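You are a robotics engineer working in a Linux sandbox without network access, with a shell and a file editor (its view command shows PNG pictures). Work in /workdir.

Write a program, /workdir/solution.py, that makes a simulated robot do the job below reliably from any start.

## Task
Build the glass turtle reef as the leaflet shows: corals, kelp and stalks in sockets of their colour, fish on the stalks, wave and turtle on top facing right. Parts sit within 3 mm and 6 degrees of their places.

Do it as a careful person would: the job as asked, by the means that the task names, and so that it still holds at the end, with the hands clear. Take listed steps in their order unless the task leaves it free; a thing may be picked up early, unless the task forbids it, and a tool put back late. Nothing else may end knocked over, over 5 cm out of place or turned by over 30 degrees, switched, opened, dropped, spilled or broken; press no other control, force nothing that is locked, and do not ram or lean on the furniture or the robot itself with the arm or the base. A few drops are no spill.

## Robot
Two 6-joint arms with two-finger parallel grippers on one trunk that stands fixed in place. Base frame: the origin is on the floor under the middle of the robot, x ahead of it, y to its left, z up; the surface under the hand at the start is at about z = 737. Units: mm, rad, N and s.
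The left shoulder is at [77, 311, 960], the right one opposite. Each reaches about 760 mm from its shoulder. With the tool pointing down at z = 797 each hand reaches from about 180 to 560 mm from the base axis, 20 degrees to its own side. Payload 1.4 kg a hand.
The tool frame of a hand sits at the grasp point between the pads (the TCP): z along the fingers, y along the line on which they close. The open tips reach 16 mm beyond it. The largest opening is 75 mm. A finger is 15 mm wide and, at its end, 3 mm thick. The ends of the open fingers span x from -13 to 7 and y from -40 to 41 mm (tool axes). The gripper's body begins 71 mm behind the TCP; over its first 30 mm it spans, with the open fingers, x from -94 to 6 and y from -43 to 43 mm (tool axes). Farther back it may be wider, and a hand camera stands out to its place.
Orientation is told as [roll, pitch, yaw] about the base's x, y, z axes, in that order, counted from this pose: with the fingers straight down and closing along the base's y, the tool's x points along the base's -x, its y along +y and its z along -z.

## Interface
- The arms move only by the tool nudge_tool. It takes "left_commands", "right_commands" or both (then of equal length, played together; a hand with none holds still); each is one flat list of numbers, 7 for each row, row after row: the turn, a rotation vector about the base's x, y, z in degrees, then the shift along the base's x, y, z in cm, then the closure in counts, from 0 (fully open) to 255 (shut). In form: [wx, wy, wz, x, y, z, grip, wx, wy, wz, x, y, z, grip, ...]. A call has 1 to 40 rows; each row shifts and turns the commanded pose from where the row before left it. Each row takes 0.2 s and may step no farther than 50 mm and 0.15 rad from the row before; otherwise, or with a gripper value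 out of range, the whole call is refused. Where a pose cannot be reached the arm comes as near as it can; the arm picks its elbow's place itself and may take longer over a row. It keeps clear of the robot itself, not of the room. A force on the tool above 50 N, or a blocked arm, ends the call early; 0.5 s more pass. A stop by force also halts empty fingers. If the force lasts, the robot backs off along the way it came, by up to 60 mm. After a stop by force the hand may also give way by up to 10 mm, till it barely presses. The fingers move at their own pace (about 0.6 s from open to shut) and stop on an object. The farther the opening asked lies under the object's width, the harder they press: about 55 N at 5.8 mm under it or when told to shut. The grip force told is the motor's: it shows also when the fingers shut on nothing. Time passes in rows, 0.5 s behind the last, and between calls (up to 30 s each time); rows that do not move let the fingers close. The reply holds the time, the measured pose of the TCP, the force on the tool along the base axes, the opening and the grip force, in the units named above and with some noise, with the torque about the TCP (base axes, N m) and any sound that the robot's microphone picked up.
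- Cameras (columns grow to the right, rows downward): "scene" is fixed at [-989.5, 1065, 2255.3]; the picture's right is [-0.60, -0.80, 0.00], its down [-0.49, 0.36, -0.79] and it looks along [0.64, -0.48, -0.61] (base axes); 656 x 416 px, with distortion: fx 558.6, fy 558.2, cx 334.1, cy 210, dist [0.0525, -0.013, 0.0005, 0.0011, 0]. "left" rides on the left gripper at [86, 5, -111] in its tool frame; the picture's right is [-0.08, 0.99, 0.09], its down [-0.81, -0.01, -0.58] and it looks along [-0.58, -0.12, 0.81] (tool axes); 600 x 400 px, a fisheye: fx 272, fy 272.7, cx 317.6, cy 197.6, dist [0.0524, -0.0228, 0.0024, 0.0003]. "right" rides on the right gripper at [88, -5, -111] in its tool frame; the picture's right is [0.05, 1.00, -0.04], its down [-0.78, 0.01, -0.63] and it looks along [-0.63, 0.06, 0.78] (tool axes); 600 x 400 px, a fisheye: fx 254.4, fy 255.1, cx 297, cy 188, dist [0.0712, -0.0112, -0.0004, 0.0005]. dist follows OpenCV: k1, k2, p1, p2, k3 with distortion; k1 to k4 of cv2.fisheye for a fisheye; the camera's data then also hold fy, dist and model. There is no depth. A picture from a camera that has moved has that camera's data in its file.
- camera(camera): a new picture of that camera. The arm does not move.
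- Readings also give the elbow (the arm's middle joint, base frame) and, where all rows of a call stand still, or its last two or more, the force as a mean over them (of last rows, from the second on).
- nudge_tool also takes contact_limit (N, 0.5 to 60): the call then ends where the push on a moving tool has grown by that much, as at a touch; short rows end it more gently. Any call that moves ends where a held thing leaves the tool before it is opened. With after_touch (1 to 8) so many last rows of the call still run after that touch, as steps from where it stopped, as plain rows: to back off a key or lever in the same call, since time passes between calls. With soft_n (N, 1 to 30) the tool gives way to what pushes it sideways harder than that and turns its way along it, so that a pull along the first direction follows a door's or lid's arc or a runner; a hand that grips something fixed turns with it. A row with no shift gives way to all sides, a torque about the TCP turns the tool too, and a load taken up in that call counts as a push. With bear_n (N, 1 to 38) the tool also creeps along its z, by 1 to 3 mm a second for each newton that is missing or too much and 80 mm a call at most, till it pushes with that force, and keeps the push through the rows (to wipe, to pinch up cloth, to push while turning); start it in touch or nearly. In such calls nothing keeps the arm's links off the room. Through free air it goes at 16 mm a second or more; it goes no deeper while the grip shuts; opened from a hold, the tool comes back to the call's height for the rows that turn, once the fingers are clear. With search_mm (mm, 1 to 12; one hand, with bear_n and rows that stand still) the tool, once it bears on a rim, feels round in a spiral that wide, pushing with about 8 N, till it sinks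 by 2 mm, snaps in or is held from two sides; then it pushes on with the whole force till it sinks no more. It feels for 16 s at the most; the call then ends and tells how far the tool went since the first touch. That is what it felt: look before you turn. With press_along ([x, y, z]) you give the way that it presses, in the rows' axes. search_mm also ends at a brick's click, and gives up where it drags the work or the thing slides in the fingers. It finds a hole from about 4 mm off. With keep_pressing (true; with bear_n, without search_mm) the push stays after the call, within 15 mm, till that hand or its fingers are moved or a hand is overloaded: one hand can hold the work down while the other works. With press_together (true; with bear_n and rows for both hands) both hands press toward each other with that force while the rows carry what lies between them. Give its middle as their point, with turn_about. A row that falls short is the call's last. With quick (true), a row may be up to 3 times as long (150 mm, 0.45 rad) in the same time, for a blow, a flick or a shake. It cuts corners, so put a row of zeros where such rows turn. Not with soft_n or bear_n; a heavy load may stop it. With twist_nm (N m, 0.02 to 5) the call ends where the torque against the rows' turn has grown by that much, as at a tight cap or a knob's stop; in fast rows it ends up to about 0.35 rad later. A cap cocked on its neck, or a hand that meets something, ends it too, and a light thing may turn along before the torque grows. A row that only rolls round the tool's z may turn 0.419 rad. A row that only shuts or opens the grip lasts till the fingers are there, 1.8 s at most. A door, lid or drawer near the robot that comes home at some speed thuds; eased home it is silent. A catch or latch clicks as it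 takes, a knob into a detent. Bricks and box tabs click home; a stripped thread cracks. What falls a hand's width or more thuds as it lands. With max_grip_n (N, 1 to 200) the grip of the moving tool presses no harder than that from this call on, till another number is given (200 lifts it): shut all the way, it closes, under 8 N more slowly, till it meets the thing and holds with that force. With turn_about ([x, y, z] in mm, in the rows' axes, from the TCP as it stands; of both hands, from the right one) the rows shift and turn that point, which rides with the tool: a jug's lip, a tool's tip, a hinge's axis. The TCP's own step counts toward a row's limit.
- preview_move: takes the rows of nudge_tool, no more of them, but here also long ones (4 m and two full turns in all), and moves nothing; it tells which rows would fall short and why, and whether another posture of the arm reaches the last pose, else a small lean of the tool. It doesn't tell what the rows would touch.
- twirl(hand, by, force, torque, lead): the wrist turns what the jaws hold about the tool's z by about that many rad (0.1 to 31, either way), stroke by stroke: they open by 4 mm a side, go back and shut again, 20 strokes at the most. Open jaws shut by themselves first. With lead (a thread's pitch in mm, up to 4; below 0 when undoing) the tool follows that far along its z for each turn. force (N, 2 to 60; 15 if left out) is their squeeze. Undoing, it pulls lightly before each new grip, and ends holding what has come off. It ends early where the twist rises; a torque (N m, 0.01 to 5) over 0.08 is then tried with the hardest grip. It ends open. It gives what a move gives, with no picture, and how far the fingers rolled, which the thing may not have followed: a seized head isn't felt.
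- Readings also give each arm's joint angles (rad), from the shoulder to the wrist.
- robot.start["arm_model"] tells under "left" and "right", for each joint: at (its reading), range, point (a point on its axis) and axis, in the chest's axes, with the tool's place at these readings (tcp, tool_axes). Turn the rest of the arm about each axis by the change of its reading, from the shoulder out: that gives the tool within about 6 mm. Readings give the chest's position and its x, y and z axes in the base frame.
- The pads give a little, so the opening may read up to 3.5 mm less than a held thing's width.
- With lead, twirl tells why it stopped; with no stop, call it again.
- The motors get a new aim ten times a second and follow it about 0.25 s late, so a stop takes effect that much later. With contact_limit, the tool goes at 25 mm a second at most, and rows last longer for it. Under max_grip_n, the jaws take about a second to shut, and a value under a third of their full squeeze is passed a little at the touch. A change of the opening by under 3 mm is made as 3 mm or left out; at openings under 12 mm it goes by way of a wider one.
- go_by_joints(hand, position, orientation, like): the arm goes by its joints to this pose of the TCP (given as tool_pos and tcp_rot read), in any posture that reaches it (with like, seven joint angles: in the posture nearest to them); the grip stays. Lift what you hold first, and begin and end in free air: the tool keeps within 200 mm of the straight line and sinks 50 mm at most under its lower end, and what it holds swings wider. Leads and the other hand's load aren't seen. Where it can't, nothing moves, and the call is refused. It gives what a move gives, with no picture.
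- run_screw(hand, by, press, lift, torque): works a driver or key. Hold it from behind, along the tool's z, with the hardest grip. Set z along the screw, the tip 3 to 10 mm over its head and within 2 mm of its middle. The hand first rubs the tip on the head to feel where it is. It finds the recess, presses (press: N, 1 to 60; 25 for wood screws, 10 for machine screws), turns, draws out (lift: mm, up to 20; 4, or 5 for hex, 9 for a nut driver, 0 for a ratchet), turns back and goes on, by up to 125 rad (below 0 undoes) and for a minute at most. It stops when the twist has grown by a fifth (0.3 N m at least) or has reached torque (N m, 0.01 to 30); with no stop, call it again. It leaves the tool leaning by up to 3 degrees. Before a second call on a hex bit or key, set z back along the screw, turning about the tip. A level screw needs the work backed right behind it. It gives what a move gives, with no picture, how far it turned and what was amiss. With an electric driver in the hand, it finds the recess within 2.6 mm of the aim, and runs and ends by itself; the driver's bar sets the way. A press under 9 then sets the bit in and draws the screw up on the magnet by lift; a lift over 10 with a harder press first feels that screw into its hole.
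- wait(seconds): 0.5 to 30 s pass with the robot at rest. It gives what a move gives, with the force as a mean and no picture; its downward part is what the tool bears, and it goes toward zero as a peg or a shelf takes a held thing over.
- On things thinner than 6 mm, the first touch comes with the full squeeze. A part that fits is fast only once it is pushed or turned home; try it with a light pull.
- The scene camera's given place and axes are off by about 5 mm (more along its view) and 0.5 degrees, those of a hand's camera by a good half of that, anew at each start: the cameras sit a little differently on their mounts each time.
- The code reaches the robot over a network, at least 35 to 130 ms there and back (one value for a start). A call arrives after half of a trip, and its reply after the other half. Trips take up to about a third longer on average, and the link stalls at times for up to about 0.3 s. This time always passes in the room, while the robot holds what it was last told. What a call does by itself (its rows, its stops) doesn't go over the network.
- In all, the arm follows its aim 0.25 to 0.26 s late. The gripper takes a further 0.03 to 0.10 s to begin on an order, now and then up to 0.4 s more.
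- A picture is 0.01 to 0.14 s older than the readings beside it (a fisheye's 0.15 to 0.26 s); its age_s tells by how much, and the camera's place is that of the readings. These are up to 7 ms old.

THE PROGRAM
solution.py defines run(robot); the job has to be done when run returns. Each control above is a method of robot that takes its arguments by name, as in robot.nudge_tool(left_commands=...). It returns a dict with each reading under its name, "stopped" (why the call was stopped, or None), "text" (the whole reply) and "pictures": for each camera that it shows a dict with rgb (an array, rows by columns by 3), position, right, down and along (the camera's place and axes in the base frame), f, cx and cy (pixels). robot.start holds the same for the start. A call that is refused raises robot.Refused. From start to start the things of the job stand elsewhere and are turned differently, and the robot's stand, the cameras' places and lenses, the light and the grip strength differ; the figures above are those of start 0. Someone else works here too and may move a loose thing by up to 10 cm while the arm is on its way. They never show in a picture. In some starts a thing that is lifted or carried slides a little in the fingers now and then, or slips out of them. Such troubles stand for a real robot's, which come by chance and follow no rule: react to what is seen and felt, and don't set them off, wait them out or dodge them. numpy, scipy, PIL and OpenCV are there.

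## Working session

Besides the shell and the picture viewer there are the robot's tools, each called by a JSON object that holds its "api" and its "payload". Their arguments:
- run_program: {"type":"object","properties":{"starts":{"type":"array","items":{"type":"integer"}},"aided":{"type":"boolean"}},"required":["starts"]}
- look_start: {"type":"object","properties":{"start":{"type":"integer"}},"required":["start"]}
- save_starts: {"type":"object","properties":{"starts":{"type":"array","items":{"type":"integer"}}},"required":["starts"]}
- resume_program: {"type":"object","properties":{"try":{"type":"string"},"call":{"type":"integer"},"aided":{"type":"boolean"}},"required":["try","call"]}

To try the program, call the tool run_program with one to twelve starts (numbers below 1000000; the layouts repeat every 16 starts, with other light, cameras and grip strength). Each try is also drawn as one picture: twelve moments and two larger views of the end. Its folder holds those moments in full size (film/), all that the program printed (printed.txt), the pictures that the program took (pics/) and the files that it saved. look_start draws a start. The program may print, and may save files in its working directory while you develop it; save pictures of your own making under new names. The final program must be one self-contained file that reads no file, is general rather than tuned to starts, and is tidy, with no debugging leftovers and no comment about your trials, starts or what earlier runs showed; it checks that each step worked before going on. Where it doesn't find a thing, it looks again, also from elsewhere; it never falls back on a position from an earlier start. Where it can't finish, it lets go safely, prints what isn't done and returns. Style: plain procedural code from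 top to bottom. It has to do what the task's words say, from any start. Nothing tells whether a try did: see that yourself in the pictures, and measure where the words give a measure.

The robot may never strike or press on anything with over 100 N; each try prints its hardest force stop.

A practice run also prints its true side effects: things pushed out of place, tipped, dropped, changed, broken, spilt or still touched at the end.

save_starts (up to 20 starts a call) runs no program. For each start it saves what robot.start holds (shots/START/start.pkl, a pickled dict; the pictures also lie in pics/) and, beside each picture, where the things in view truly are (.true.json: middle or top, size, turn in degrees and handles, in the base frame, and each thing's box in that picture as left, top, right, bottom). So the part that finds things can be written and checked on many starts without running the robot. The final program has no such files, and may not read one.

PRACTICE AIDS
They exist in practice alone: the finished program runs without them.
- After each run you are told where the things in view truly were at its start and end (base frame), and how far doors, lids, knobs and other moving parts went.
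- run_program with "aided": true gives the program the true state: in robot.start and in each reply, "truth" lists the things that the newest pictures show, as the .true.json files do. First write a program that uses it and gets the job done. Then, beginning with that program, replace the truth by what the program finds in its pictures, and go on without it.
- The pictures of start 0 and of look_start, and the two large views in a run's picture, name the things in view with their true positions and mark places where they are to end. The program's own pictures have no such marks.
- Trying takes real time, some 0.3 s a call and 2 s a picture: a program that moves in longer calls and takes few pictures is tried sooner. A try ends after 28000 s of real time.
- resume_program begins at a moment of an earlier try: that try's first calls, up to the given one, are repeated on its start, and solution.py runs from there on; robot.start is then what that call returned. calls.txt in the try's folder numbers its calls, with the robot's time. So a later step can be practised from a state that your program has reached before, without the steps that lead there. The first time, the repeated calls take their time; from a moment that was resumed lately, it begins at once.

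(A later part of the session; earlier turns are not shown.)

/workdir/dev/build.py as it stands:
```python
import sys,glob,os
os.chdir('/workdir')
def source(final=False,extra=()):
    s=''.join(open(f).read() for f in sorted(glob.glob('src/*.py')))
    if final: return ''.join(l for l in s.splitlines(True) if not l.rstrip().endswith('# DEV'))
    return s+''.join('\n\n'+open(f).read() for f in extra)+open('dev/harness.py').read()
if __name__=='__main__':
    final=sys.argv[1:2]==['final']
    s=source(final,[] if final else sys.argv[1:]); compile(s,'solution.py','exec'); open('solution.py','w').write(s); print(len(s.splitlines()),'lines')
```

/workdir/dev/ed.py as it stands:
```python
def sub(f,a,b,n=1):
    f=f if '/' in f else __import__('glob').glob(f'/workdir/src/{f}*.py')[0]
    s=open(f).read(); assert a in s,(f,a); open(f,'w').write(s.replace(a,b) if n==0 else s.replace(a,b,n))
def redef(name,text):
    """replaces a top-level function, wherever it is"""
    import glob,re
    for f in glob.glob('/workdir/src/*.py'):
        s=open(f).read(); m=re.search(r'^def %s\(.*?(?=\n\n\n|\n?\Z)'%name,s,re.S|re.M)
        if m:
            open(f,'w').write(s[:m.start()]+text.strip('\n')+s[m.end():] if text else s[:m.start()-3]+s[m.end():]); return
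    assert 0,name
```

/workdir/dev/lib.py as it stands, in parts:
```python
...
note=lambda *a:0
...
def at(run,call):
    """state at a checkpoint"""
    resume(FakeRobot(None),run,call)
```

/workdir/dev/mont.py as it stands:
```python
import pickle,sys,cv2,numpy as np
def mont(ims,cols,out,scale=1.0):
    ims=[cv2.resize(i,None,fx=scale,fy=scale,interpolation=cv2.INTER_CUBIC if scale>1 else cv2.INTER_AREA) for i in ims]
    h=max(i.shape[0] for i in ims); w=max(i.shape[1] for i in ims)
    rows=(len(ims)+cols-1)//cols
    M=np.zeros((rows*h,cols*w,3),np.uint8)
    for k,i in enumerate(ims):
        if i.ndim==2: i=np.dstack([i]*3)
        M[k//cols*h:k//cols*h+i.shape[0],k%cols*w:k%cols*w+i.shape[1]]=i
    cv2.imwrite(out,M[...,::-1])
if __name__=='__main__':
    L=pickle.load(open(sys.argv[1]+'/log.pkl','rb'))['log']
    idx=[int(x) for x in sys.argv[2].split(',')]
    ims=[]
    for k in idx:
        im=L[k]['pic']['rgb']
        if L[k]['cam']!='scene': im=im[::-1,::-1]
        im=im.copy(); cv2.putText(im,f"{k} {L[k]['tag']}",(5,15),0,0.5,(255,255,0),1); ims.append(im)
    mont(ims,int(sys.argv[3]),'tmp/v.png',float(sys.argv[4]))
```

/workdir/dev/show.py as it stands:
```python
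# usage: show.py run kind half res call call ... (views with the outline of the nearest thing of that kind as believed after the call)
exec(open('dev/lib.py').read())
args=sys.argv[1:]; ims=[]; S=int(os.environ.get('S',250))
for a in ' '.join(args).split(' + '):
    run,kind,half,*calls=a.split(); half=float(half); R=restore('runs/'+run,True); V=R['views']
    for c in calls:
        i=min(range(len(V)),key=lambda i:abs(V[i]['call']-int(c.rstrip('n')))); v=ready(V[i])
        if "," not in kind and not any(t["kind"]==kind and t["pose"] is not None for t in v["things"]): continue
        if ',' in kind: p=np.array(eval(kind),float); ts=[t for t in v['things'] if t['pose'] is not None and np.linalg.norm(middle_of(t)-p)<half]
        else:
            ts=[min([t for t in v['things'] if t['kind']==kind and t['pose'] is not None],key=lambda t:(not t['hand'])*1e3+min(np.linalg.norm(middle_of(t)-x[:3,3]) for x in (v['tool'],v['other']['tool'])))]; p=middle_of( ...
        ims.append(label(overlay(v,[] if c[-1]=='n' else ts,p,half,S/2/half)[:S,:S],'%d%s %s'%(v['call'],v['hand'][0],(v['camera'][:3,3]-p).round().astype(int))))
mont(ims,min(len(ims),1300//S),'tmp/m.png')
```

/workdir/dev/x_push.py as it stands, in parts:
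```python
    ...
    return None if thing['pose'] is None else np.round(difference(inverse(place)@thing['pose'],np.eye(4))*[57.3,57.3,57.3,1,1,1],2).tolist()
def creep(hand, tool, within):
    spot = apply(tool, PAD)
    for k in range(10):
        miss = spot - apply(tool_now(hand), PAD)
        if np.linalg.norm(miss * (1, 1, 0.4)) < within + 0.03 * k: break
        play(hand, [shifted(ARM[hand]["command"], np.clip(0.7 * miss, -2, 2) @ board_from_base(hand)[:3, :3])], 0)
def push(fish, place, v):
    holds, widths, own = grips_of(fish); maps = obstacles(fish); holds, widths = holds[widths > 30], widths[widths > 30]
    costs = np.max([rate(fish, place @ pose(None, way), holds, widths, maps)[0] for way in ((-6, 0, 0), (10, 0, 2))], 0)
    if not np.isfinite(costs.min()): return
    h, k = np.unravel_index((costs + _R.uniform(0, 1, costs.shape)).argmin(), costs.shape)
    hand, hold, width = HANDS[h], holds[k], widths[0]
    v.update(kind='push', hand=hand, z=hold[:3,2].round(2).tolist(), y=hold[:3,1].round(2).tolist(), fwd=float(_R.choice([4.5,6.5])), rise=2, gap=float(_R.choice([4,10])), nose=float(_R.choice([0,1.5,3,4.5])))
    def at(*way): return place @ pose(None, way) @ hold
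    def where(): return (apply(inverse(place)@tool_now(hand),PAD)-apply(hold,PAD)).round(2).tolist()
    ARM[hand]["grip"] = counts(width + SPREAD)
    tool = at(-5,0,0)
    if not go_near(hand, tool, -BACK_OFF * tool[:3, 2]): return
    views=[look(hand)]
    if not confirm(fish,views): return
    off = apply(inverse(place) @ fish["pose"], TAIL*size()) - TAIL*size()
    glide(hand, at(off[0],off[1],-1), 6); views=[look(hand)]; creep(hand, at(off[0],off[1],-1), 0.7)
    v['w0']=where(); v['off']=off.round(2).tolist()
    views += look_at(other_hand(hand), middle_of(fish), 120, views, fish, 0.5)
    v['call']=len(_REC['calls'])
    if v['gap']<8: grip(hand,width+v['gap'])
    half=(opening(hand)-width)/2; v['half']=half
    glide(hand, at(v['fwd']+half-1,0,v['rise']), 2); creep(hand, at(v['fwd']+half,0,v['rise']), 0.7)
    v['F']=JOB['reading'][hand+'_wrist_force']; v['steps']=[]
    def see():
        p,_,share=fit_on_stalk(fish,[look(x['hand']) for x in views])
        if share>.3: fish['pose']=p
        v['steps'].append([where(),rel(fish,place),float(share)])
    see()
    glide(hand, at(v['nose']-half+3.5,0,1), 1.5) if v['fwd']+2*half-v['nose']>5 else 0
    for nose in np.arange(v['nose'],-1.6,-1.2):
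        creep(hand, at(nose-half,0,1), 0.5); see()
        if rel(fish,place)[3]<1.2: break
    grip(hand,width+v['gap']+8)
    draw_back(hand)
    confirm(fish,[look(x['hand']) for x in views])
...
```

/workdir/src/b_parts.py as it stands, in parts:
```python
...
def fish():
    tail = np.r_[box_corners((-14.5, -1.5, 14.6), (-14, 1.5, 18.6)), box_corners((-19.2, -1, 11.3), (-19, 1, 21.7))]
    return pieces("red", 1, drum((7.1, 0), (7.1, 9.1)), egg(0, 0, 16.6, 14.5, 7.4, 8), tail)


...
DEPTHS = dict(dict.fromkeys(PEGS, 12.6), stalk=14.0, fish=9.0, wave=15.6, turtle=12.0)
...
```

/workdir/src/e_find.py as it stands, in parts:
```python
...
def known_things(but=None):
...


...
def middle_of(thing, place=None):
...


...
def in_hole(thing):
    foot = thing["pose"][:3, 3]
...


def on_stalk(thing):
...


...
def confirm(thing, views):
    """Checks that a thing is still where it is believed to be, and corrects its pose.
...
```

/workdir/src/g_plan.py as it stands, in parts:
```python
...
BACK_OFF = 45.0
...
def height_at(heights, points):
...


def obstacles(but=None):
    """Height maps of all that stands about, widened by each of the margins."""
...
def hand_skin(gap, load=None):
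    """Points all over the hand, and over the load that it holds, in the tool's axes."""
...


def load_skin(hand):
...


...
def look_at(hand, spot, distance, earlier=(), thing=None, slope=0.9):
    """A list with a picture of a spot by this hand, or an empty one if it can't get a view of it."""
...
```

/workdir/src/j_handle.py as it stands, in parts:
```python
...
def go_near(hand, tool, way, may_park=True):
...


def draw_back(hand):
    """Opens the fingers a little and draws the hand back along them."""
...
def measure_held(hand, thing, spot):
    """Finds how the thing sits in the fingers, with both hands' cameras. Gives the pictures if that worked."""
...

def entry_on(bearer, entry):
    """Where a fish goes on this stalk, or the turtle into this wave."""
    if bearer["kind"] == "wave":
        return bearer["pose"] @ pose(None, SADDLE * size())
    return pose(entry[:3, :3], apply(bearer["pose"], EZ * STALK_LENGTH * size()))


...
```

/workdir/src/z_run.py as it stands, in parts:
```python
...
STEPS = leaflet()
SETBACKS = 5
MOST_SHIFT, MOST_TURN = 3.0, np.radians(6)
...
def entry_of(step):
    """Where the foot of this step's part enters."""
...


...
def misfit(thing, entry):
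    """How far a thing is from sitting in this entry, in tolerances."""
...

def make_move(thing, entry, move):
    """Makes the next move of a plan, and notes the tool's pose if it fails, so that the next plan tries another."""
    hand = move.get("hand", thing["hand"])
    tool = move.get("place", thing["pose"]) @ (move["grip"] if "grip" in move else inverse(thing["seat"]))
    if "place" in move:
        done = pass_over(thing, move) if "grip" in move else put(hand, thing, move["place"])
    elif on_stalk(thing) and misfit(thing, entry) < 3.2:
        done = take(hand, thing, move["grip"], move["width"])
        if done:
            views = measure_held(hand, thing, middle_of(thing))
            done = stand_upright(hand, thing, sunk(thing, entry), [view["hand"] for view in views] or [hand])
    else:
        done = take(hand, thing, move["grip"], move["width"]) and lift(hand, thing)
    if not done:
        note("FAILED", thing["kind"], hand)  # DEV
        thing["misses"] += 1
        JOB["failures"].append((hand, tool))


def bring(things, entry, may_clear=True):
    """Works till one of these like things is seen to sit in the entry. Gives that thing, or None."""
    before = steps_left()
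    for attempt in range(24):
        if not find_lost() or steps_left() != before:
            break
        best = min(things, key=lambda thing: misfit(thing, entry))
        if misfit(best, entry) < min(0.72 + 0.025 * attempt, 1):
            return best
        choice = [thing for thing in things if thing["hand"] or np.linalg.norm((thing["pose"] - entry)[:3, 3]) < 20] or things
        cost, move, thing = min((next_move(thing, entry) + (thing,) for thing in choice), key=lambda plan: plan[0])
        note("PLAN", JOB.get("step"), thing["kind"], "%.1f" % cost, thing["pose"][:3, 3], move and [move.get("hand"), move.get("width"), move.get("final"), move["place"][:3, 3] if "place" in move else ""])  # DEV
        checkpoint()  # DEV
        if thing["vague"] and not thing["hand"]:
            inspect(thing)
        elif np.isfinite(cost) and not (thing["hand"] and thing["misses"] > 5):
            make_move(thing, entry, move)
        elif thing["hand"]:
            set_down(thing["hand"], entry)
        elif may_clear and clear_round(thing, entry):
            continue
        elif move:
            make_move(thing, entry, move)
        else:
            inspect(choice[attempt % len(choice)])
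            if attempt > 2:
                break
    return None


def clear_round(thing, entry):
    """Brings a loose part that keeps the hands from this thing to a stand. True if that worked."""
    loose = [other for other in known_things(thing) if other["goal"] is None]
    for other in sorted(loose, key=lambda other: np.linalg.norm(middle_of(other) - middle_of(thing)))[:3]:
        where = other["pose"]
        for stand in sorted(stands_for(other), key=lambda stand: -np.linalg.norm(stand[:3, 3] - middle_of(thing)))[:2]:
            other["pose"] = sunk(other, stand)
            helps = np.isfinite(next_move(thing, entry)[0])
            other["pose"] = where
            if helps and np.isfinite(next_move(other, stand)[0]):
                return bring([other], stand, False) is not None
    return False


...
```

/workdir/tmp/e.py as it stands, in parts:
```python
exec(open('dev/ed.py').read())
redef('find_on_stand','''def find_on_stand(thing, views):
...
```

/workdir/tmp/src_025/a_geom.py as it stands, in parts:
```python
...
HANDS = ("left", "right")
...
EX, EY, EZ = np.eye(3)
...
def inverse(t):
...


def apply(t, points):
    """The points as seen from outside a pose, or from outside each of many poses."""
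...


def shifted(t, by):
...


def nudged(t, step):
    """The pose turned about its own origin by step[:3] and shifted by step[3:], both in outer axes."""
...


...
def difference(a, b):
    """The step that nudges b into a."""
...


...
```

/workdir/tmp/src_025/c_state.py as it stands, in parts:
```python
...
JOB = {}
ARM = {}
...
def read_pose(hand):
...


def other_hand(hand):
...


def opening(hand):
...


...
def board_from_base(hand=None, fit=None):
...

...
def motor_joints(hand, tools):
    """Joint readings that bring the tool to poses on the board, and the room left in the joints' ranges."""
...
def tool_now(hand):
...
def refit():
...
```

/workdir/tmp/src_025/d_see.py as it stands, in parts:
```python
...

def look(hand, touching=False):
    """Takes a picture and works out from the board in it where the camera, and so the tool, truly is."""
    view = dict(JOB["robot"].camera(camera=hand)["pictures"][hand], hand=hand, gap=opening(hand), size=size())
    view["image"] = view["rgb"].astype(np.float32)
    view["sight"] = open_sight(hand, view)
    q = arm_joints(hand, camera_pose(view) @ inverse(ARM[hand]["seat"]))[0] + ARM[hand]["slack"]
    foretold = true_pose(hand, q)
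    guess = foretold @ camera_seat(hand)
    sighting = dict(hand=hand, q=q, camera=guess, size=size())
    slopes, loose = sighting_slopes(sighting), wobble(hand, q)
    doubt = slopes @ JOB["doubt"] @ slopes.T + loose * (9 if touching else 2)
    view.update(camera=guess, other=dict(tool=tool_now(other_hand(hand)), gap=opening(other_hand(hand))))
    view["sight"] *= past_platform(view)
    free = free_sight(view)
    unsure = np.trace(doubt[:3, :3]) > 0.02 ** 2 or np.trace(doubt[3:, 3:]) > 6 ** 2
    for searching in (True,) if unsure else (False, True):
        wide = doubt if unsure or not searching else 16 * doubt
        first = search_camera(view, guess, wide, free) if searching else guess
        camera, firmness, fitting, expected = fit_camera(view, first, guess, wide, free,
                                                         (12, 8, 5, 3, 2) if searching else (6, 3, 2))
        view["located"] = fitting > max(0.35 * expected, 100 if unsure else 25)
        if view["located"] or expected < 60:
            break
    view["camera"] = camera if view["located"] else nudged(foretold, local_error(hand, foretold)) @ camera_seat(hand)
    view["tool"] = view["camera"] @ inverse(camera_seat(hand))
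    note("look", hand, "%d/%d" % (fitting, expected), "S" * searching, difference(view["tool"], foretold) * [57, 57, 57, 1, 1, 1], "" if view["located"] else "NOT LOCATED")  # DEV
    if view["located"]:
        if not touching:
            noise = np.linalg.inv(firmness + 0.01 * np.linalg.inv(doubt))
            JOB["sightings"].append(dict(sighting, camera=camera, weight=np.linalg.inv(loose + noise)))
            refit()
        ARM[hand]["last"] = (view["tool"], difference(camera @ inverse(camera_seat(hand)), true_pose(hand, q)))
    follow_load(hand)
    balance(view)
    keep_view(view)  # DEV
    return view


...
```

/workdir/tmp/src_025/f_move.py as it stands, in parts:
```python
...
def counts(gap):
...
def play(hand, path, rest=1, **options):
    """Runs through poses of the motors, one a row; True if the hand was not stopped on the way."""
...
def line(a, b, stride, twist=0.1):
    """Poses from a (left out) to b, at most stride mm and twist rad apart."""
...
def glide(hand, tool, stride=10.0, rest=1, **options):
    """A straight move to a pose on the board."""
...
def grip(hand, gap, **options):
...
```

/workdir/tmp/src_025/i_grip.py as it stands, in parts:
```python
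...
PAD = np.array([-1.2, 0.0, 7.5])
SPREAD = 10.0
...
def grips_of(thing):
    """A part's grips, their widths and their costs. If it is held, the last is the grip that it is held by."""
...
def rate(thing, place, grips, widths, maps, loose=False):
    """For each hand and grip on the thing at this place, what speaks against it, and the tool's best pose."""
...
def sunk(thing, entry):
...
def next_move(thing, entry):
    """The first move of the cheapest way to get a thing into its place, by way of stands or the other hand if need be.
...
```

```bash
cd /workdir && python3 - <<'E'
exec(open('dev/ed.py').read())
sub('j_','def entry_on(','''def creep(hand, tool, within):
    """Brings the fingers to a pose in steps too short to jolt anything. False if something keeps them from there."""
    for k in range(10):
        miss = apply(tool, PAD) - apply(tool_now(hand), PAD)
        if np.linalg.norm((ARM[hand]["command"] - read_pose(hand))[:3, 3]) > 10.5:
            return False
        if np.linalg.norm(miss * (1, 1, 0.4)) < within + 0.03 * k:
            break
        play(hand, [shifted(ARM[hand]["command"], np.clip(0.7 * miss, -2, 2) @ board_from_base(hand)[:3, :3])], 0)
    return True


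def rock_upright(fish, place):
    """Rights a tipped fish between the open fingers: one pushes it forward by its tail, the other eases it back.

    False if no hand gets there.
    """
    holds, widths, _ = grips_of(fish)
    holds, gaps, maps, ahead = holds[widths > 30], widths[widths > 30] + 4, obstacles(fish), place[:3, 0]
    costs = np.max([rate(fish, shifted(place, way * ahead), holds, gaps, maps)[0] for way in (-6, 3)], 0)
    h, k = np.unravel_index((costs + JOB["random"].random(costs.shape)).argmin(), costs.shape)
    hand, tool = HANDS[h], place @ holds[k]
    ARM[hand]["grip"] = counts(gaps[k] + SPREAD)
    if np.isinf(costs[h, k]) or not go_near(hand, tool, -BACK_OFF * tool[:3, 2] - 5 * ahead):
        return False
    if not confirm(fish, [look(hand)]):
        return True
    around = shifted(tool, apply(fish["pose"] @ holds[k] - tool, PAD) * (1, 1, 0) - EZ)
    free, views = glide(hand, around, 6), [look(hand)]
    free = free and creep(hand, around, 0.7)
    if free:
        views += look_at(other_hand(hand), middle_of(fish), 120, views, fish, 0.5)
        grip(hand, gaps[k])
        for near, far, rise, within in ((5.4, 6.4, 2, 0.7), (1.6, -1.9, 1, 0.5)):
            free = free and glide(hand, shifted(tool, near * ahead + rise * EZ), 1.8)
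            free = free and creep(hand, shifted(tool, far * ahead + rise * EZ), within) and look(hand)
        grip(hand, gaps[k] + 8)
    draw_back(hand)
    confirm(fish, [look(view["hand"]) for view in views])
    note("ROCK", bool(free), fish["pose"] is not None and difference(inverse(place) @ fish["pose"], np.eye(4)) * [57, 57, 57, 1, 1, 1])  # DEV
    return True


def entry_on(''')
sub('z_','''        choice = [thing for thing in things if''','''        if only_tipped(best, entry) and attempt % 5 < 4 and rock_upright(best, sunk(best, entry)):
            continue
        choice = [thing for thing in things if''')
sub('z_','def make_move(','''def only_tipped(thing, entry):
    """True for a fish that sits on its stalk and faces the right way."""
    return misfit(thing, entry) < 3.2 and on_stalk(thing) and abs(difference(thing["pose"], entry)[2]) < 0.065


def make_move(''')
sub('z_','''    """Brings a loose part that keeps the hands from this thing to a stand. True if that worked."""
    loose = [other for other in known_things(thing) if other["goal"] is None]''','''    """Brings a loose part, or the turtle, to a stand if it keeps the hands from this thing. True if that worked."""
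    loose = [other for other in known_things(thing) if other["goal"] is None or other["kind"] == "turtle"]''')
sub('z_','''                return bring([other], stand, False) is not None''','''                other["goal"] = None
                return bring([other], stand, False) is not None''')
sub('z_','SETBACKS = 5','SETBACKS = 6')
sub('d_','def look(hand, touching=False):','def look(hand):')
sub('d_','loose * (9 if touching else 2)','2 * loose')
sub('d_','''        if not touching:
            noise = np.linalg.inv(firmness + 0.01 * np.linalg.inv(doubt))
            JOB["sightings"].append(dict(sighting, camera=camera, weight=np.linalg.inv(loose + noise)))
            refit()
''','''        noise = np.linalg.inv(firmness + 0.01 * np.linalg.inv(doubt))
        JOB["sightings"].append(dict(sighting, camera=camera, weight=np.linalg.inv(loose + noise)))
        refit()
''')
E
grep -n "touching" src/*.py; grep -n "look(.*True" src/*.py; dev/fn apply shifted nudged swung difference; cat dev/lib.py; dev/ev runs/027_start173 | grep -n -i -E "wave" | head -40 | cut -c1-200
```

```text
def apply(t, points):
    """The points as seen from outside a pose, or from outside each of many poses."""
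    turned = np.asarray(points, t.dtype) @ np.swapaxes(t[..., :3, :3], -1, -2)
    return turned + (t[:3, 3] if t.ndim == 2 else t[..., None, :3, 3])

def shifted(t, by):
    out = np.array(t)
    out[..., :3, 3] += by
    return out

def nudged(t, step):
    """The pose turned about its own origin by step[:3] and shifted by step[3:], both in outer axes."""
    return pose(turn(step[..., :3]) @ t[..., :3, :3], t[..., :3, 3] + step[..., 3:6])

def swung(pivot, vector):
    """The turn about a point."""
    return pose(turn(vector), pivot) @ pose(None, -pivot)

def difference(a, b):
    """The step that nudges b into a."""
    return np.r_[turn_vector(a[:3, :3] @ b[:3, :3].T), a[:3, 3] - b[:3, 3]]

import sys,glob,pickle,cv2,json,os,numpy as np
sys.path.insert(0,'/workdir/dev'); os.chdir('/workdir')
from mont import mont
import build
exec(build.source(False,[]).replace('_run = run','_run = globals().get("run")'),globals())
note=lambda *a:0
def load(run):
    """views of a run with their rgb"""
    if not os.path.isdir(str(run)): run=sorted(glob.glob(f'runs/*_start{run}/rec.pkl'))[-1][:-8]
    R=pickle.load(open(run+'/rec.pkl','rb'))
    f=[x for x in sorted(glob.glob(run+'/pics/*.png'),key=lambda s:int(os.path.basename(s).split('_')[0])) if '/000_' not in x]
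    cams=[i for i,c in enumerate(R['calls']) if c[0]=='camera']
    for v in R['views']:
        v['file']=f[cams.index(v['n']-1)]
    return R
def label(im,t):
    im=np.ascontiguousarray(im); cv2.putText(im,str(t),(3,12),0,0.45,(255,255,0),1); return im
def plane(v,origin,ex,ey,half,res):
    """picture of the plane origin+ex*u+ey*w (u right, w up), true mm"""
    hx,hy=(half,half) if np.isscalar(half) else half
    u,w=np.meshgrid(np.arange(-hx,hx,1/res),np.arange(hy,-hy,-1/res))
    P=np.asarray(origin,float)+u[...,None]*np.asarray(ex,float)+w[...,None]*np.asarray(ey,float)
    px=project(v,apply(inverse(v['camera']),P)).astype(np.float32)
    return cv2.remap(v.get('show',v['rgb']),px,None,cv2.INTER_CUBIC)
def top(v,origin,half,res): return plane(v,origin,(0,-1,0),(1,0,0),half,res)
def facing(v,p):
    d=unit(np.asarray(p,float)-v['camera'][:3,3]); ex=unit(np.cross(d,EZ)); return ex,np.cross(ex,d)
def crop(v,p,half,res): return plane(v,p,*facing(v,p),half,res)
def grid(im,res,step=10):
    im=im.copy(); h,w=im.shape[:2]
    for k in range(-40,41):
        for j in range(-40,41):
            cv2.circle(im,(int(w/2+k*step*res),int(h/2+j*step*res)),2 if k==j==0 else 1,(255,0,0) if k*j==0 else (255,255,0),-1)
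    return im
def sight(v):
    rows, columns = np.indices(v["rgb"].shape[:2])
    hidden = (np.hypot(columns - v["cx"], rows - v["cy"]) > 1.1 * v["f"]).astype(np.uint8)
    hulls = hand_hulls(v['gap']) + [box_corners((-80, -36, -150), (-8, 36, -80))]
    return 1 - cv2.dilate(paint(hidden, v, [apply(inverse(v['seat']), hull) for hull in hulls]), np.ones((3, 3)))
NAME={'brain coral':'brain','anemone':'anemone','tube sponge':'sponge','fish stalk':'stalk','staghorn coral':'staghorn','kelp frond':'kelp','little fish':'fish'}
def truth(start):
    """true things of a layout in board mm: (kind, middle, size, yaw)"""
    k=start%16; k=21 if k==5 else k
    x,y,a,s=json.load(open('dev/boards.json'))[str(k)]
    T={}
    for f in glob.glob(f'shots/{k}/pics/*.true.json'):
        d=json.load(open(f)); d=d['things'] if isinstance(d,dict) else d
        for t in d:
            if t['name'] in NAME: T[tuple(t['centre'])]=t
    z0=np.median([t['centre'][2] for t in T.values() if t['name']=='tube sponge'])-27.7*s
    return [(NAME[t['name']],turn(-EZ*a)@(np.array(t['centre'])-(x,y,z0)),t) for t in T.values()],s
class FakeRobot:
    def __init__(s,start): s.start=start
def ready(v):
    if 'rgb' in v: return v
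    v['rgb']=cv2.imread(v['file'])[...,::-1].copy()
    v['image']=v['rgb'].astype(np.float32); v['sight']=sight(v)*past_platform(v)
    v.setdefault('other',dict(tool=pose(None,(0,0,3000)),gap=0)); balance(v)
    v['show']=np.clip(v['image'],0,255).astype(np.uint8); return v
def restore(run,keep=False):
    """state as at the end of a run; the survey's views are ready and rescaled to the final size"""
    R=load(run); V=R['views']
    if R.get('parent'): V=load('runs/'+R['parent'])['views']
    begin(FakeRobot(R['start'])); JOB['fit']=R['fit']; JOB['things']=[]
    for v in V[:14]:
        v['camera'][:3,3]*=size()/v['size']; ready(v)
    if keep: learn_colours([v for v in V[:12] if v['located']]); JOB['things']=R['things']
    return R
def overlay(v,things,p,half,res,colour=(255,255,255)):
    im=crop(v,p,half,res); ex,ey=facing(v,p); c=v['camera'][:3,3]; d=unit(np.asarray(p)-c); h,w=im.shape[:2]
    for t in things:
        if t['pose'] is None: continue
        old=[q['weight'] for q in SHAPES[t['kind']]]
        for q in SHAPES[t['kind']]: q['weight']=1
        P=apply(t['pose'],outline(v,t,t['pose'])[:,:3])-c
        for q,o in zip(SHAPES[t['kind']],old): q['weight']=o
        P=P*(((p-c)@d)/(P@d))[:,None]+c-p
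        for q in P: cv2.circle(im,(int((w/2+q@ex*res)*4),int((h/2-q@ey*res)*4)),3,colour,-1,shift=2)
    if things and os.environ.get('E'):
        P=EDGES[:,:3]*size()-c; P=P*(((p-c)@d)/(P@d))[:,None]+c-p
        for q in P[abs(P).max(1)<500]: cv2.circle(im,(int((w/2+q@ex*res)*4),int((h/2-q@ey*res)*4)),3,(0,255,0),-1,shift=2)
    return im
def best_views(V,p,n,r=15):
    sc=[sample(v['sight'].astype(np.float32),project(v,apply(inverse(v['camera']),np.array(p)+box_corners((-r,-r,-r),(r,r,r))))).mean()**3/np.linalg.norm(v['camera'][:3,3]-p) for v in V]
    return np.argsort(sc)[::-1][:n]
COUNT=dict(anemone=2,brain=2,staghorn=3,sponge=3,stalk=3,kelp=2,fish=3,wave=1,turtle=1)
PAINT=dict(red=(255,0,0),orange=(255,140,0),yellow=(255,255,0),green=(0,200,0),teal=(0,220,220),purple=(150,50,255),pink=(255,130,200),glass=(60,100,255))
def classes(v):
    im=cv2.GaussianBlur(v['image'],(0,0),.7)
    return dict(v,show=np.clip(sum(likeness(im,c)[...,None]*np.array(p) for c,p in PAINT.items()),0,255).astype(np.uint8))
def at(run,call):
    """state at a checkpoint"""
    resume(FakeRobot(None),run,call)
2:[49] search wave [-220.15 69.95 14.27] share 0.55 [-211.57 117.3 -0.13] up [-0.2 -0.96 0.2] x [0.98 -0.19 0.09]
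344:[1618] PLAN 18 wave 15.3 [-211.57 117.3 -0.13] ['right', 31.93, None, '']
345:[1628] CONFIRM wave 3 share 0.57 [-0.04 3.17 -1.16 -0.3 0.33 -1.42]
346:[1628] search wave [-224.05 62.2 19.17] share 0.52 [-211.87 117.59 -1.77] up [-0.21 -0.95 0.21] x [0.98 -0.21 0.03]
347:[1628] PLAN 18 wave 15.4 [-211.87 117.63 -1.55] ['right', 31.93, None, '']
348:[1633] CONFIRM wave 1 share 0.57 [0.19 0.11 0.26 -0. -0.02 -0.11]
349:[1639] TAKE wave right gap 32.4 of 31.9 lean 12 [30.9 0. 84.46]
350:[1649] PLAN 18 wave 6.8 [-171.15 116.12 32.38] ['left', 19.261, None, ([79.96, 5.7 , 283.19])]
352:[1651] DROPPED wave [-171.15 116.12 32.38]
353:[1651] FAILED wave left
354:[1664] search wave [-227.1 51.9 23.88] share 0.27 [-240.72 -23.11 31.17] up [0.05 0.99 -0.14] x [-0.75 -0.05 -0.66]
355:[1694] search wave [-223.5 50.05 27.33] share 0.38 [-223.02 125.95 33.43] up [-0.14 -0.99 -0.07] x [-0.28 0.11 -0.95]
356:[1694] PLAN 18 wave inf [-223.02 125.95 33.43] None
357:[1703] CONFIRM wave 3 share 0.24 [2.56 -3.18 2.29 -4.1 2.53 -0.05]
358:[1706] CONFIRM wave 4 share 0.24 [2.19 -1. 1.26 -3.45 1.18 -2.16]
359:[1722] search wave [-222.05 58.85 32.2] share 0.26 [-259.8 111.98 70.35] up [0.44 -0.75 -0.49] x [-0.89 -0.32 -0.32]
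360:[1750] search wave [-217.7 55.3 32.72] share 0.30 [-259.94 14.03 -3.81] up [0.6 0.57 0.57] x [-0.12 -0.64 0.76]
361:[1778] search wave [-219. 55.55 30.92] share 0.25 [-279.6 65.64 99.54] up [0.65 -0.1 -0.75] x [-0.53 -0.77 -0.36]
362:[1807] search wave [-217.05 56.15 32.35] share 0.27 [-278.46 71.55 99.95] up [0.68 -0.16 -0.71] x [-0.73 -0.26 -0.64]
364:[1819] search wave [-225.25 46.3 15.18] share 0.29 [-251.05 58.16 -59.21] up [0.26 -0.08 0.96] x [-0.59 0.78 0.22]
365:[1848] search wave [-219.9 55. 28.75] share 0.34 [-241.32 115.69 3.52] up [0.26 -0.89 0.37] x [-0.52 -0.45 -0.73]
366:[1877] search wave [-219.7 53.3 29.35] share 0.30 [-271.71 3.09 7.9] up [0.66 0.7 0.27] x [-0.25 -0.14 0.96]
367:[1905] search wave [-218.15 52.2 31.52] share 0.31 [-254.34 77.67 87.78] up [0.37 -0.33 -0.87] x [-0.93 -0.22 -0.31]
368:[1905] search wave [-102.55 105.15 115.87] share 0.35 [-172.24 103.36 162.43] up [0.92 0.28 -0.27] x [-0.15 -0.37 -0.92]
370:[1918] search wave [-222.7 52. 22.9] share 0.24 [-290.68 32.51 -25.33] up [0.8 0.26 0.54] x [-0.59 0.17 0.79]
371:[1947] search wave [-217.8 58.4 34.38] share 0.26 [-261.06 70.74 89.94] up [0.45 -0.2 -0.87] x [-0.86 -0.34 -0.37]
372:[1978] search wave [-220.5 51.4 27.4] share 0.27 [-255.92 80.28 89.26] up [0.38 -0.37 -0.85] x [-0.89 -0.38 -0.24]
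373:[2006] search wave [-219.55 55.6 31.75] share 0.25 [-233.63 64.38 84.12] up [0. -0.17 -0.99] x [-1. 0. -0.]
375:[2018] search wave [-224.05 48.35 23.88] share 0.27 [-254.18 40.51 -36.55] up [0.37 0.17 0.91] x [-0.93 0.12 0.36]
376:[2049] search wave [-216.1 56.8 35.28] share 0.36 [-245.16 114.07 10.86] up [0.33 -0.91 0.24] x [-0.71 -0.41 -0.57]
377:[2077] search wave [-218. 54.2 30.62] share 0.25 [-244.71 76.05 87.31] up [0.21 -0.33 -0.92] x [-0.98 -0.15 -0.16]
378:[2105] search wave [-219.85 50.95 24.4] share 0.27 [-252.54 27.72 -28.15] up [0.44 0.44 0.78] x [-0.87 0.43 0.25]
380:[2109] END ['wave', 'turtle']
```

```bash
cd /workdir && for d in runs/0{19,2[0-7]}_*; do n=${d##*start}; n=${n%%_*}; l=$(grep -m1 "search wave" $d/notes.txt 2>/dev/null | cut -c1-170); echo "$((n%16)) ${d#runs/} $l"; done | sort -n | awk '{ if ($0 ~ /\[-2[0-9][0-9]|\[-19/) print }'; S=420 python3 dev/show.py 027_start173 -215,60,20 90 1620 1624 1628 1656n 1660n 1664n
```

```text
2 020_start50 [22] search wave [-219.4   133.6    54.19] share 0.46 [-211.05  146.46  -14.84] up [-0.07 -0.13  0.99] x [0.69 0.71 0.14]
2 021_start66 [32] search wave [-211.9   147.25   56.52] share 0.77 [-213.58  136.93  -12.74] up [0. 0. 1.] x [ 0.74  0.67 -0.  ]
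2 025_start162 [32] search wave [-218.4   140.35   54.65] share 0.79 [-212.42  137.65  -12.9 ] up [-0.02  0.    1.  ] x [0.74 0.67 0.01]
2 026_start162 [32] search wave [-218.25  134.05   54.54] share 0.82 [-213.52  137.12  -12.68] up [-0.  0.  1.] x [0.75 0.66 0.  ]
4 022_start84 [33] search wave [-175.4   122.7    25.59] share 0.60 [-210.96   82.32   33.17] up [ 0.68  0.72 -0.15] x [-0.    0.21  0.98]
5 022_start85 [32] search wave [-231.75   20.25   13.82] share 0.79 [-310.56   20.38   -5.48] up [0.98 0.01 0.2 ] x [ 0.05  0.96 -0.28]
5 025_start165 [33] search wave [-194.1    18.45   26.03] share 0.66 [-244.91  -10.49    6.91] up [0.82 0.54 0.21] x [-0.48  0.83 -0.27]
5 026_start165 [32] search wave [-197.7    17.75   24.52] share 0.66 [-245.06  -10.06    7.07] up [0.82 0.54 0.21] x [-0.48  0.84 -0.27]
5 027_start181 [34] search wave [-222.35   29.2    14.43] share 0.69 [-300.2    17.06   -5.06] up [0.97 0.13 0.18] x [-0.09  0.97 -0.22]
6 020_start54 [22] search wave [-198.4   109.55   26.57] share 0.76 [-245.6    68.37   -1.56] up [0.7  0.63 0.32] x [-0.54  0.77 -0.34]
6 021_start70 [32] search wave [-208.55  113.4    22.27] share 0.80 [-255.56   65.74   -0.32] up [0.65 0.71 0.26] x [-0.63  0.7  -0.33]
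6 023_start102 [33] search wave [-219.15  103.95   17.73] share 0.80 [-249.6    62.42   -0.48] up [0.58 0.77 0.26] x [-0.7   0.63 -0.32]
6 025_start166 [33] search wave [-204.3   102.35   18.51] share 0.71 [-237.89   64.73   -1.22] up [0.61 0.73 0.32] x [-0.62  0.69 -0.38]
6 026_start166 [32] search wave [-202.9    99.2    20.88] share 0.69 [-238.3    64.77   -0.76] up [0.61 0.73 0.32] x [-0.61  0.69 -0.39]
6 027_start182 [32] search wave [-223.6   115.05   14.05] share 0.67 [-255.73   63.12    0.97] up [0.49 0.86 0.11] x [-0.85  0.5  -0.16]
8 021_start72 [34] search wave [-209.35   35.     43.03] share 0.72 [-207.04   33.19  -13.06] up [-0.01 -0.    1.  ] x [-0.91  0.41 -0.01]
8 025_start168 [36] search wave [-211.55   35.55   50.93] share 0.72 [-207.35   32.41  -12.83] up [-0.  0.  1.] x [-0.92  0.4  -0.  ]
8 026_start168 [32] search wave [-210.35   35.6    52.19] share 0.72 [-206.85   32.57  -12.88] up [-0.  0.  1.] x [-0.92  0.4  -0.  ]
8 027_start184 [33] search wave [-211.55   38.15   53.17] share 0.75 [-207.44   32.24  -12.89] up [-0.    0.01  1.  ] x [-0.92  0.4  -0.01]
10 021_start74 [34] search wave [-202.05   89.55   31.56] share 0.62 [-197.19   32.41   13.27] up [-0.08  0.99  0.13] x [-0.98 -0.05 -0.17]
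10 025_start170 [35] search wave [-200.     86.85   29.38] share 0.62 [-196.36   32.59   13.64] up [-0.08  0.99  0.12] x [-0.98 -0.06 -0.17]
10 026_start170 [32] search wave [-199.9   85.2   24.9] share 0.64 [-197.17   32.58   14.38] up [-0.08  0.99  0.11] x [-0.99 -0.06 -0.15]
10 027_start186 [34] search wave [-197.65   85.     25.62] share 0.59 [-196.72   32.19   14.56] up [-0.08  0.99  0.11] x [-0.99 -0.06 -0.14]
11 020_start59 [38] search wave [-206.25  184.4    17.79] share 0.60 [-175.09  162.8    34.18] up [-0.76  0.55 -0.34] x [-0.26  0.22  0.94]
11 025_start171 [40] search wave [-211.85  202.05    9.27] share 0.65 [-188.49  168.44   19.75] up [-0.56  0.82 -0.15] x [-0.05  0.15  0.99]
11 026_start171 [40] search wave [-213.55  205.6     9.56] share 0.62 [-188.86  168.1    18.86] up [-0.55  0.82 -0.13] x [-0.03  0.14  0.99]
11 027_start187 [32] search wave [-226.75  173.5     7.3 ] share 0.71 [-218.63  122.1    19.57] up [-0.19  0.97 -0.15] x [-0.18  0.11  0.98]
12 021_start76 [33] search wave [-215.1   120.8    44.79] share 0.78 [-213.33  123.73  -13.18] up [-0.    0.01  1.  ] x [-0.47 -0.88  0.01]
12 027_start172 [34] search wave [-216.3   118.65   54.94] share 0.78 [-214.37  124.29  -13.09] up [0.   0.01 1.  ] x [-0.46 -0.89  0.01]
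13 020_start61 [38] search wave [-215.95   61.85   19.76] share 0.52 [-213.18  120.96    1.59] up [-0.19 -0.97  0.18] x [ 0.98 -0.18  0.08]
13 021_start77 [33] search wave [-203.    50.7   29.6] share 0.81 [-223.8   115.6    -2.77] up [ 0.18 -0.94  0.28] x [0.98 0.19 0.01]
13 022_start109 [33] search wave [-215.9    46.55   23.88] share 0.52 [-278.41  100.67   13.41] up [ 0.76 -0.63  0.13] x [ 0.23  0.08 -0.97]
13 022_start93 [34] search wave [-209.75   43.9    25.98] share 0.66 [-219.72  112.26    0.55] up [-0.01 -0.98  0.2 ] x [0.99 0.02 0.15]
13 023_start125 [51] search wave [-215.95   64.55   16.04] share 0.55 [-209.2  115.5    2.2] up [-0.22 -0.96  0.17] x [ 0.98 -0.21  0.05]
13 023_start141 [48] search wave [-220.1    66.4    16.17] share 0.62 [-217.55  113.24   -0.21] up [-0.11 -0.97  0.2 ] x [ 0.99 -0.1   0.07]
13 023_start157 [49] search wave [-219.8    58.25   17.29] share 0.68 [-220.85  113.45   -0.28] up [-0.07 -0.98  0.2 ] x [ 0.99 -0.05  0.1 ]
13 024_start109 [33] search wave [-217.45   46.1    19.96] share 0.67 [-216.19  103.98    4.41] up [-0.07 -0.99  0.15] x [ 0.97 -0.03  0.24]
13 024_start125 [50] search wave [-217.8    64.     15.34] share 0.55 [-208.32  115.34    1.89] up [-0.23 -0.96  0.17] x [ 0.97 -0.22  0.08]
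13 024_start141 [49] search wave [-218.35   63.65   14.61] share 0.67 [-216.93  113.31    0.03] up [-0.12 -0.97  0.2 ] x [ 0.99 -0.11  0.07]
13 027_start173 [49] search wave [-220.15   69.95   14.27] share 0.55 [-211.57  117.3    -0.13] up [-0.2  -0.96  0.2 ] x [ 0.98 -0.19  0.09]
```

View /workdir/tmp/m.png

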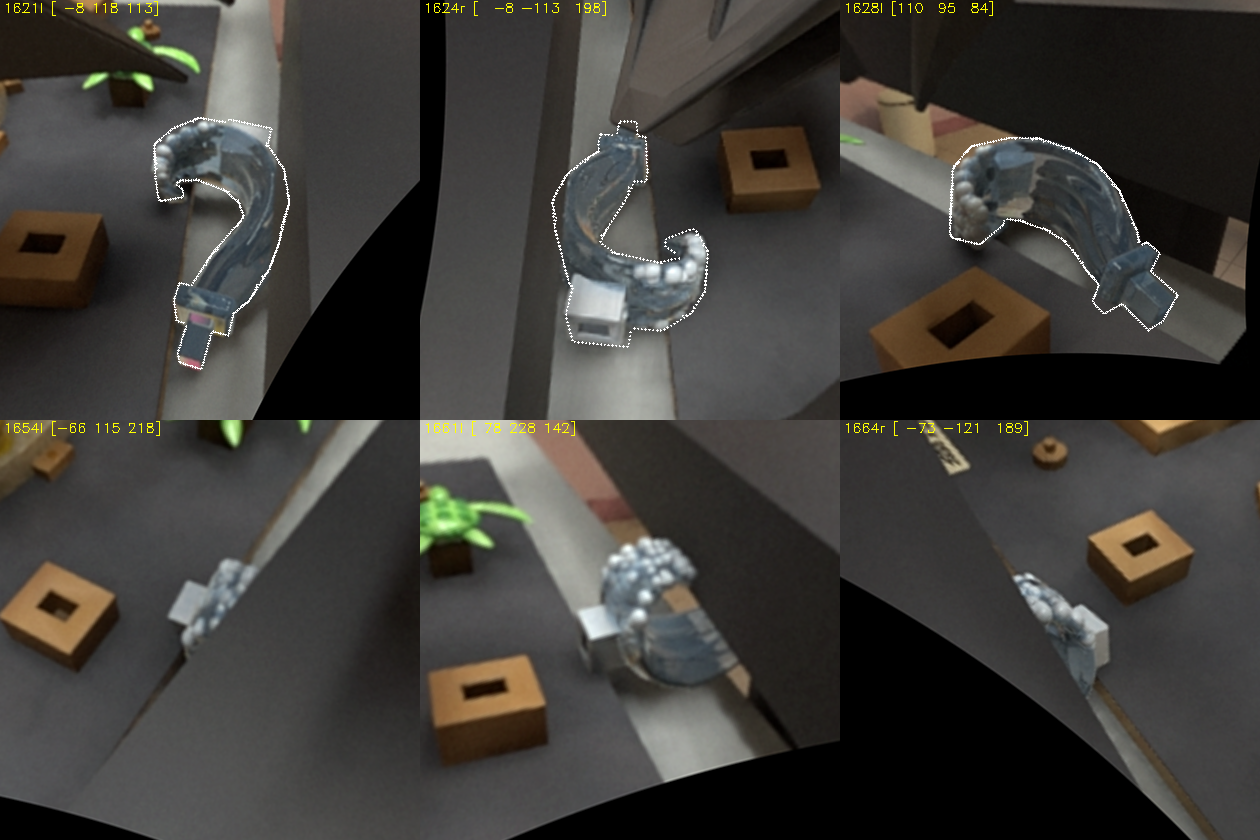

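```bash
cd /workdir && python3 - <<'E'
exec(open('dev/ed.py').read())
redef('lift','''
def way_out(hand):
    """Poses that ease what a hand holds away from the edge of the robot's platform, over all that lies in its way."""
    load, maps, tools = load_skin(hand), obstacles(), [tool_now(hand)]
    points, to_edge = hand_skin(opening(hand), load), shifted(inverse(board_from_base()), -PLATFORM_LIP)
    while len(tools) < 25 and apply(to_edge @ tools[-1], load)[:, 0].min() < 12:
        steps = JOB["random"].uniform(-1, 1, (200, 6))
        tried = nudged(tools[-1], steps * (0.03, 0.03, 0.03, 2.5, 2.5, 2.5))
        cloud, (ahead, _, above) = apply(tried, points), apply(to_edge @ tried, points).T
        cost = (sum(np.maximum(height_at(heights, cloud) + 3 - cloud[..., 2], 0).max(1) for heights in maps)
                + 4 * np.maximum(np.minimum(3 - ahead, above + 1), 0).max(0) - 2 * ahead[-len(load):].min(0)
                + 0.5 * (steps ** 2).sum(1) + 200 * np.maximum(0.05 - motor_joints(hand, tried)[1], 0))
        tools.append(tried[cost.argmin()])
    return [ARM[hand]["command"] @ inverse(tools[0]) @ tool for tool in tools[1:]]


def lift(hand, thing):
    """Raises a thing; one that lies at or under the edge of the robot's platform is first drawn away from there."""
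    for _ in range(2):
        path = thing["hand"] and not in_hole(thing) and way_out(hand)
        if path:
            note("WAYOUT", len(path), difference(path[-1], ARM[hand]["command"]) * [57, 57, 57, 1, 1, 1])  # DEV
            play(hand, path)
        if path and thing["hand"]:
            measure_held(hand, thing, middle_of(thing))
    start = ARM[hand]["command"]
    free = shifted(start, EZ * (DEPTHS[thing["kind"]] + 5))
    play(hand, line(start, free, 4) + line(free, shifted(start, EZ * 32), 10))
    return thing["hand"] == hand
''')
sub('d_','MAST = ','PLATFORM_LIP = np.array([153.0, 0.0, 798.0])\nMAST = ')
E
cat > dev/t_out.py <<'E'
exec(open('dev/lib.py').read())
import re,time
for run in sys.argv[1:]:
    L=open('runs/'+run+'/notes.txt').read().split('\n')
    i=[k for k,l in enumerate(L) if 'TAKE wave' in l]
    if not i: continue
    c=[int(l[1:l.index(']')]) for l in L[:i[0]] if 'PLAN' in l][-1]
    try: at(run,c)
    except Exception as e: print(run,'no ck',e); continue
    w=[t for t in JOB['things'] if t['kind']=='wave'][0]
    cost,m=next_move(w,entry_of(18))
    if not m: print(run,'no move'); continue
    h=m['hand']; tool=w['pose']@m['grip']
    w.update(hand=h,seat=inverse(m['grip'])); ARM[h]['held']=w; ARM[h]['command']=tool
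    g=globals(); o=tool_now,opening; g['tool_now']=lambda x:tool; g['opening']=lambda x:m['width']
    t0=time.time(); P=way_out(h); load=load_skin(h); H=obstacles()[0]
    print(run,h,m['width'].round(),len(P),'%.1fs'%(time.time()-t0))
    for p in ([tool]+P)[::int(os.environ.get('N',3))]+P[-1:]:
        c=apply(p,load); b=apply(inverse(board_from_base()),c)-PLATFORM_LIP
        print('   ',(difference(p,tool)*[57,57,57,1,1,1]).round(),'ground %.1f'%(height_at(H,c)-c[:,2]).max(),'ahead %.1f'%b[:,0].min(),'beam %.1f'%np.minimum(-b[:,0],b[:,2]).max())
    g['tool_now'],g['opening']=o
E
OMP_NUM_THREADS=1 python3 dev/t_out.py 027_start173 027_start181 027_start182 024_start109 024_start141 027_start187 026_start166
```

```text
027_start173 right 32.0 9 2.1s
    [-0.  0. -0.  0.  0.  0.] ground 113.2 ahead -6.9 beam -2.6
    [ 1.  4. -2.  6. -1.  6.] ground 101.1 ahead -1.3 beam -1.4
    [ 2.  3. -3. 14. -0. 10.] ground -3.2 ahead 6.7 beam -8.1
    [ 3.  5. -4. 20. -3. 12.] ground -5.8 ahead 13.0 beam -15.2
    [ 3.  5. -4. 20. -3. 12.] ground -5.8 ahead 13.0 beam -15.2
027_start181 right 21.0 6 1.7s
    [-0. -0. -0.  0.  0.  0.] ground 110.2 ahead -0.2 beam -32.0
    [ 4.  2. -1.  7.  4.  6.] ground -2.4 ahead 7.0 beam -29.7
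    [ 5.  4. -1. 12. 10. 13.] ground -1.4 ahead 13.3 beam -27.2
    [ 5.  4. -1. 12. 10. 13.] ground -1.4 ahead 13.3 beam -27.2
027_start182 left 21.0 1 1.2s
    [ 0.  0. -0.  0.  0.  0.] ground 2.7 ahead 11.5 beam -37.9
    [-0.  1.  1.  2. -2.  2.] ground 0.3 ahead 14.9 beam -36.5
024_start109 right 32.0 7 1.9s
    [-0.  0.  0.  0.  0.  0.] ground 99.8 ahead -4.8 beam -2.5
    [ 3.  4. -2.  7.  2.  4.] ground -2.9 ahead 2.2 beam -2.5
    [ 2.  4. -7. 14. -0.  8.] ground -5.4 ahead 11.2 beam -11.2
    [ 1.  4. -6. 17. -2.  9.] ground -3.1 ahead 13.5 beam -13.5
024_start141 right 32.0 9 2.2s
    [-0.  0. -0.  0.  0.  0.] ground 110.6 ahead -7.9 beam -1.5
    [ 2.  4. -0.  7. -1.  5.] ground 100.1 ahead -1.1 beam -0.4
    [ 2.  3. -5. 14. -6.  6.] ground 0.9 ahead 8.1 beam -8.7
    [ 3.  8. -7. 20. -8. 10.] ground -5.2 ahead 13.0 beam -14.3
    [ 3.  8. -7. 20. -8. 10.] ground -5.2 ahead 13.0 beam -14.3
027_start187 left 31.0 7 2.0s
    [ 0. -0. -0.  0.  0.  0.] ground 90.3 ahead -2.9 beam -0.1
    [ 3. -0.  1.  7.  4.  5.] ground -1.1 ahead 4.1 beam -4.3
    [-0. -1. -2. 13.  6. 10.] ground -3.3 ahead 10.9 beam -10.9
    [ 0. -2. -4. 16.  8. 12.] ground -4.2 ahead 13.8 beam -13.8
```

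```bash
cd /workdir && python3 - <<'E'
exec(open('dev/ed.py').read())
redef('way_out','''
def way_out(hand):
    """Poses that ease what a hand holds away from the edge of the robot's platform, over what lies low in its way."""
    load, maps, tools = load_skin(hand), obstacles(), [tool_now(hand)]
    points, from_lip = hand_skin(opening(hand), load), shifted(inverse(board_from_base()), -PLATFORM_LIP)
    while len(tools) < 25 and apply(from_lip @ tools[-1], load)[:, 0].min() < (10 if len(tools) == 1 else 16):
        steps = JOB["random"].uniform(-1, 1, (200, 6))
        tried = nudged(tools[-1], steps * (0.03, 0.03, 0.03, 2.5, 2.5, 2.5)).astype(np.float32)
        cloud, (ahead, _, above) = apply(tried, points), apply(from_lip @ tried, points).T
        depths = np.array([height_at(heights, cloud) + 3 - cloud[..., 2] for heights in maps])
        cost = (depths.max(2, initial=0, where=depths < 30).sum(0) + 6 * np.minimum(2 - ahead, above).max(0, initial=0)
                - 2 * ahead[-len(load):].min(0) + (steps ** 2).sum(1) - 200 * np.minimum(motor_joints(hand, tried)[1], 0.05))
        tools.append(tried[cost.argmin()])
    return [ARM[hand]["command"] @ inverse(tools[0]) @ tool for tool in tools[1:]]
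''')
E
sed -i "s/'ground %.1f'%(height_at(H,c)-c\[:,2\]).max()/'ground %.1f'%(lambda d:d[d<30].max())(height_at(H,c)-c[:,2])/" dev/t_out.py
N=2 OMP_NUM_THREADS=1 python3 dev/t_out.py 027_start173 027_start181 027_start182 024_start109 024_start141 027_start187 026_start166
```

```text
027_start173 right 32.0 14 2.2s
    [-0.  0. -0.  0.  0.  0.] ground 2.0 ahead -6.9 beam -2.6
    [ 3.  3.  1.  3. -2.  4.] ground 1.8 ahead -5.2 beam 0.5
    [ 6.  6.  3.  7. -6.  6.] ground -3.7 ahead -2.8 beam -0.3
    [ 4.  9.  4. 12. -9.  9.] ground -6.0 ahead 0.5 beam -3.9
    [ 4. 12.  3. 16. -8. 11.] ground -7.9 ahead 4.5 beam -9.1
    [  3.  15.   4.  21. -10.  11.] ground -8.2 ahead 7.8 beam -11.0
    [  6.  18.   4.  25. -11.  11.] ground -9.8 ahead 11.7 beam -13.9
    [  6.  18.   2.  30. -10.  13.] ground -11.7 ahead 16.6 beam -16.6
    [  6.  18.   2.  30. -10.  13.] ground -11.7 ahead 16.6 beam -16.6
027_start181 right 21.0 9 1.7s
    [-0. -0. -0.  0.  0.  0.] ground 6.7 ahead -0.2 beam -32.0
    [ 2.  2. -1.  1.  2.  5.] ground -1.5 ahead 1.1 beam -28.2
    [ 4.  5.  1.  3.  4. 10.] ground -8.0 ahead 2.5 beam -23.3
    [ 5.  5.  2.  8.  8. 14.] ground -12.2 ahead 8.1 beam -22.5
    [ 6.  4.  3. 13.  8. 16.] ground -5.1 ahead 13.3 beam -26.5
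    [ 5.  3.  4. 15.  9. 16.] ground -4.5 ahead 16.2 beam -26.8
027_start182 left 21.0 0 0.8s
    [ 0.  0. -0.  0.  0.  0.] ground 2.7 ahead 11.5 beam -37.9
024_start109 right 32.0 10 1.8s
    [-0.  0.  0.  0.  0.  0.] ground 2.7 ahead -4.8 beam -2.5
    [ 1.  3.  1.  5. -1.  3.] ground -2.7 ahead -0.3 beam -1.2
    [ 2.  6. -2. 10. -1.  7.] ground -6.6 ahead 5.0 beam -5.0
    [ 2.  4. -2. 13. -2. 12.] ground -10.2 ahead 9.0 beam -9.0
    [ 1.  5. -5. 18. -5. 13.] ground -9.5 ahead 14.4 beam -14.4
    [ 2.  5. -3. 22. -5. 14.] ground -8.5 ahead 17.7 beam -17.7
    [ 2.  5. -3. 22. -5. 14.] ground -8.5 ahead 17.7 beam -17.7
024_start141 right 32.0 13 2.1s
    [-0.  0. -0.  0.  0.  0.] ground 2.1 ahead -7.9 beam -1.5
    [ 1.  3.  1.  5. -1.  3.] ground -2.7 ahead -2.9 beam -0.2
    [ 2.  6. -1.  9.  0.  7.] ground -2.0 ahead -0.3 beam -1.4
    [ 3.  9. -2. 13. -1.  7.] ground -2.9 ahead 3.0 beam -5.7
    [ 5. 13. -0. 18.  1.  4.] ground -3.7 ahead 6.0 beam -10.1
    [ 4. 16. -1. 22.  1.  7.] ground -6.0 ahead 10.1 beam -12.8
    [ 6. 18. -2. 27.  1. 10.] ground -10.2 ahead 13.9 beam -14.4
    [ 8. 19. -3. 29. -1. 11.] ground -11.0 ahead 16.2 beam -16.2
027_start187 left 31.0 9 1.7s
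    [ 0. -0. -0.  0.  0.  0.] ground 2.5 ahead -2.9 beam -0.1
    [-3.  3. -2.  4.  3.  3.] ground -2.8 ahead 0.5 beam -2.4
    [-5.  3. -1.  8.  3.  8.] ground -8.1 ahead 4.0 beam -4.0
    [-7.  2. -3. 13.  2. 11.] ground -7.5 ahead 9.4 beam -9.4
    [-7.  0. -5. 17.  3. 12.] ground -6.5 ahead 14.5 beam -14.5
    [-7. -1. -4. 19.  1. 12.] ground -7.0 ahead 17.0 beam -17.0
```

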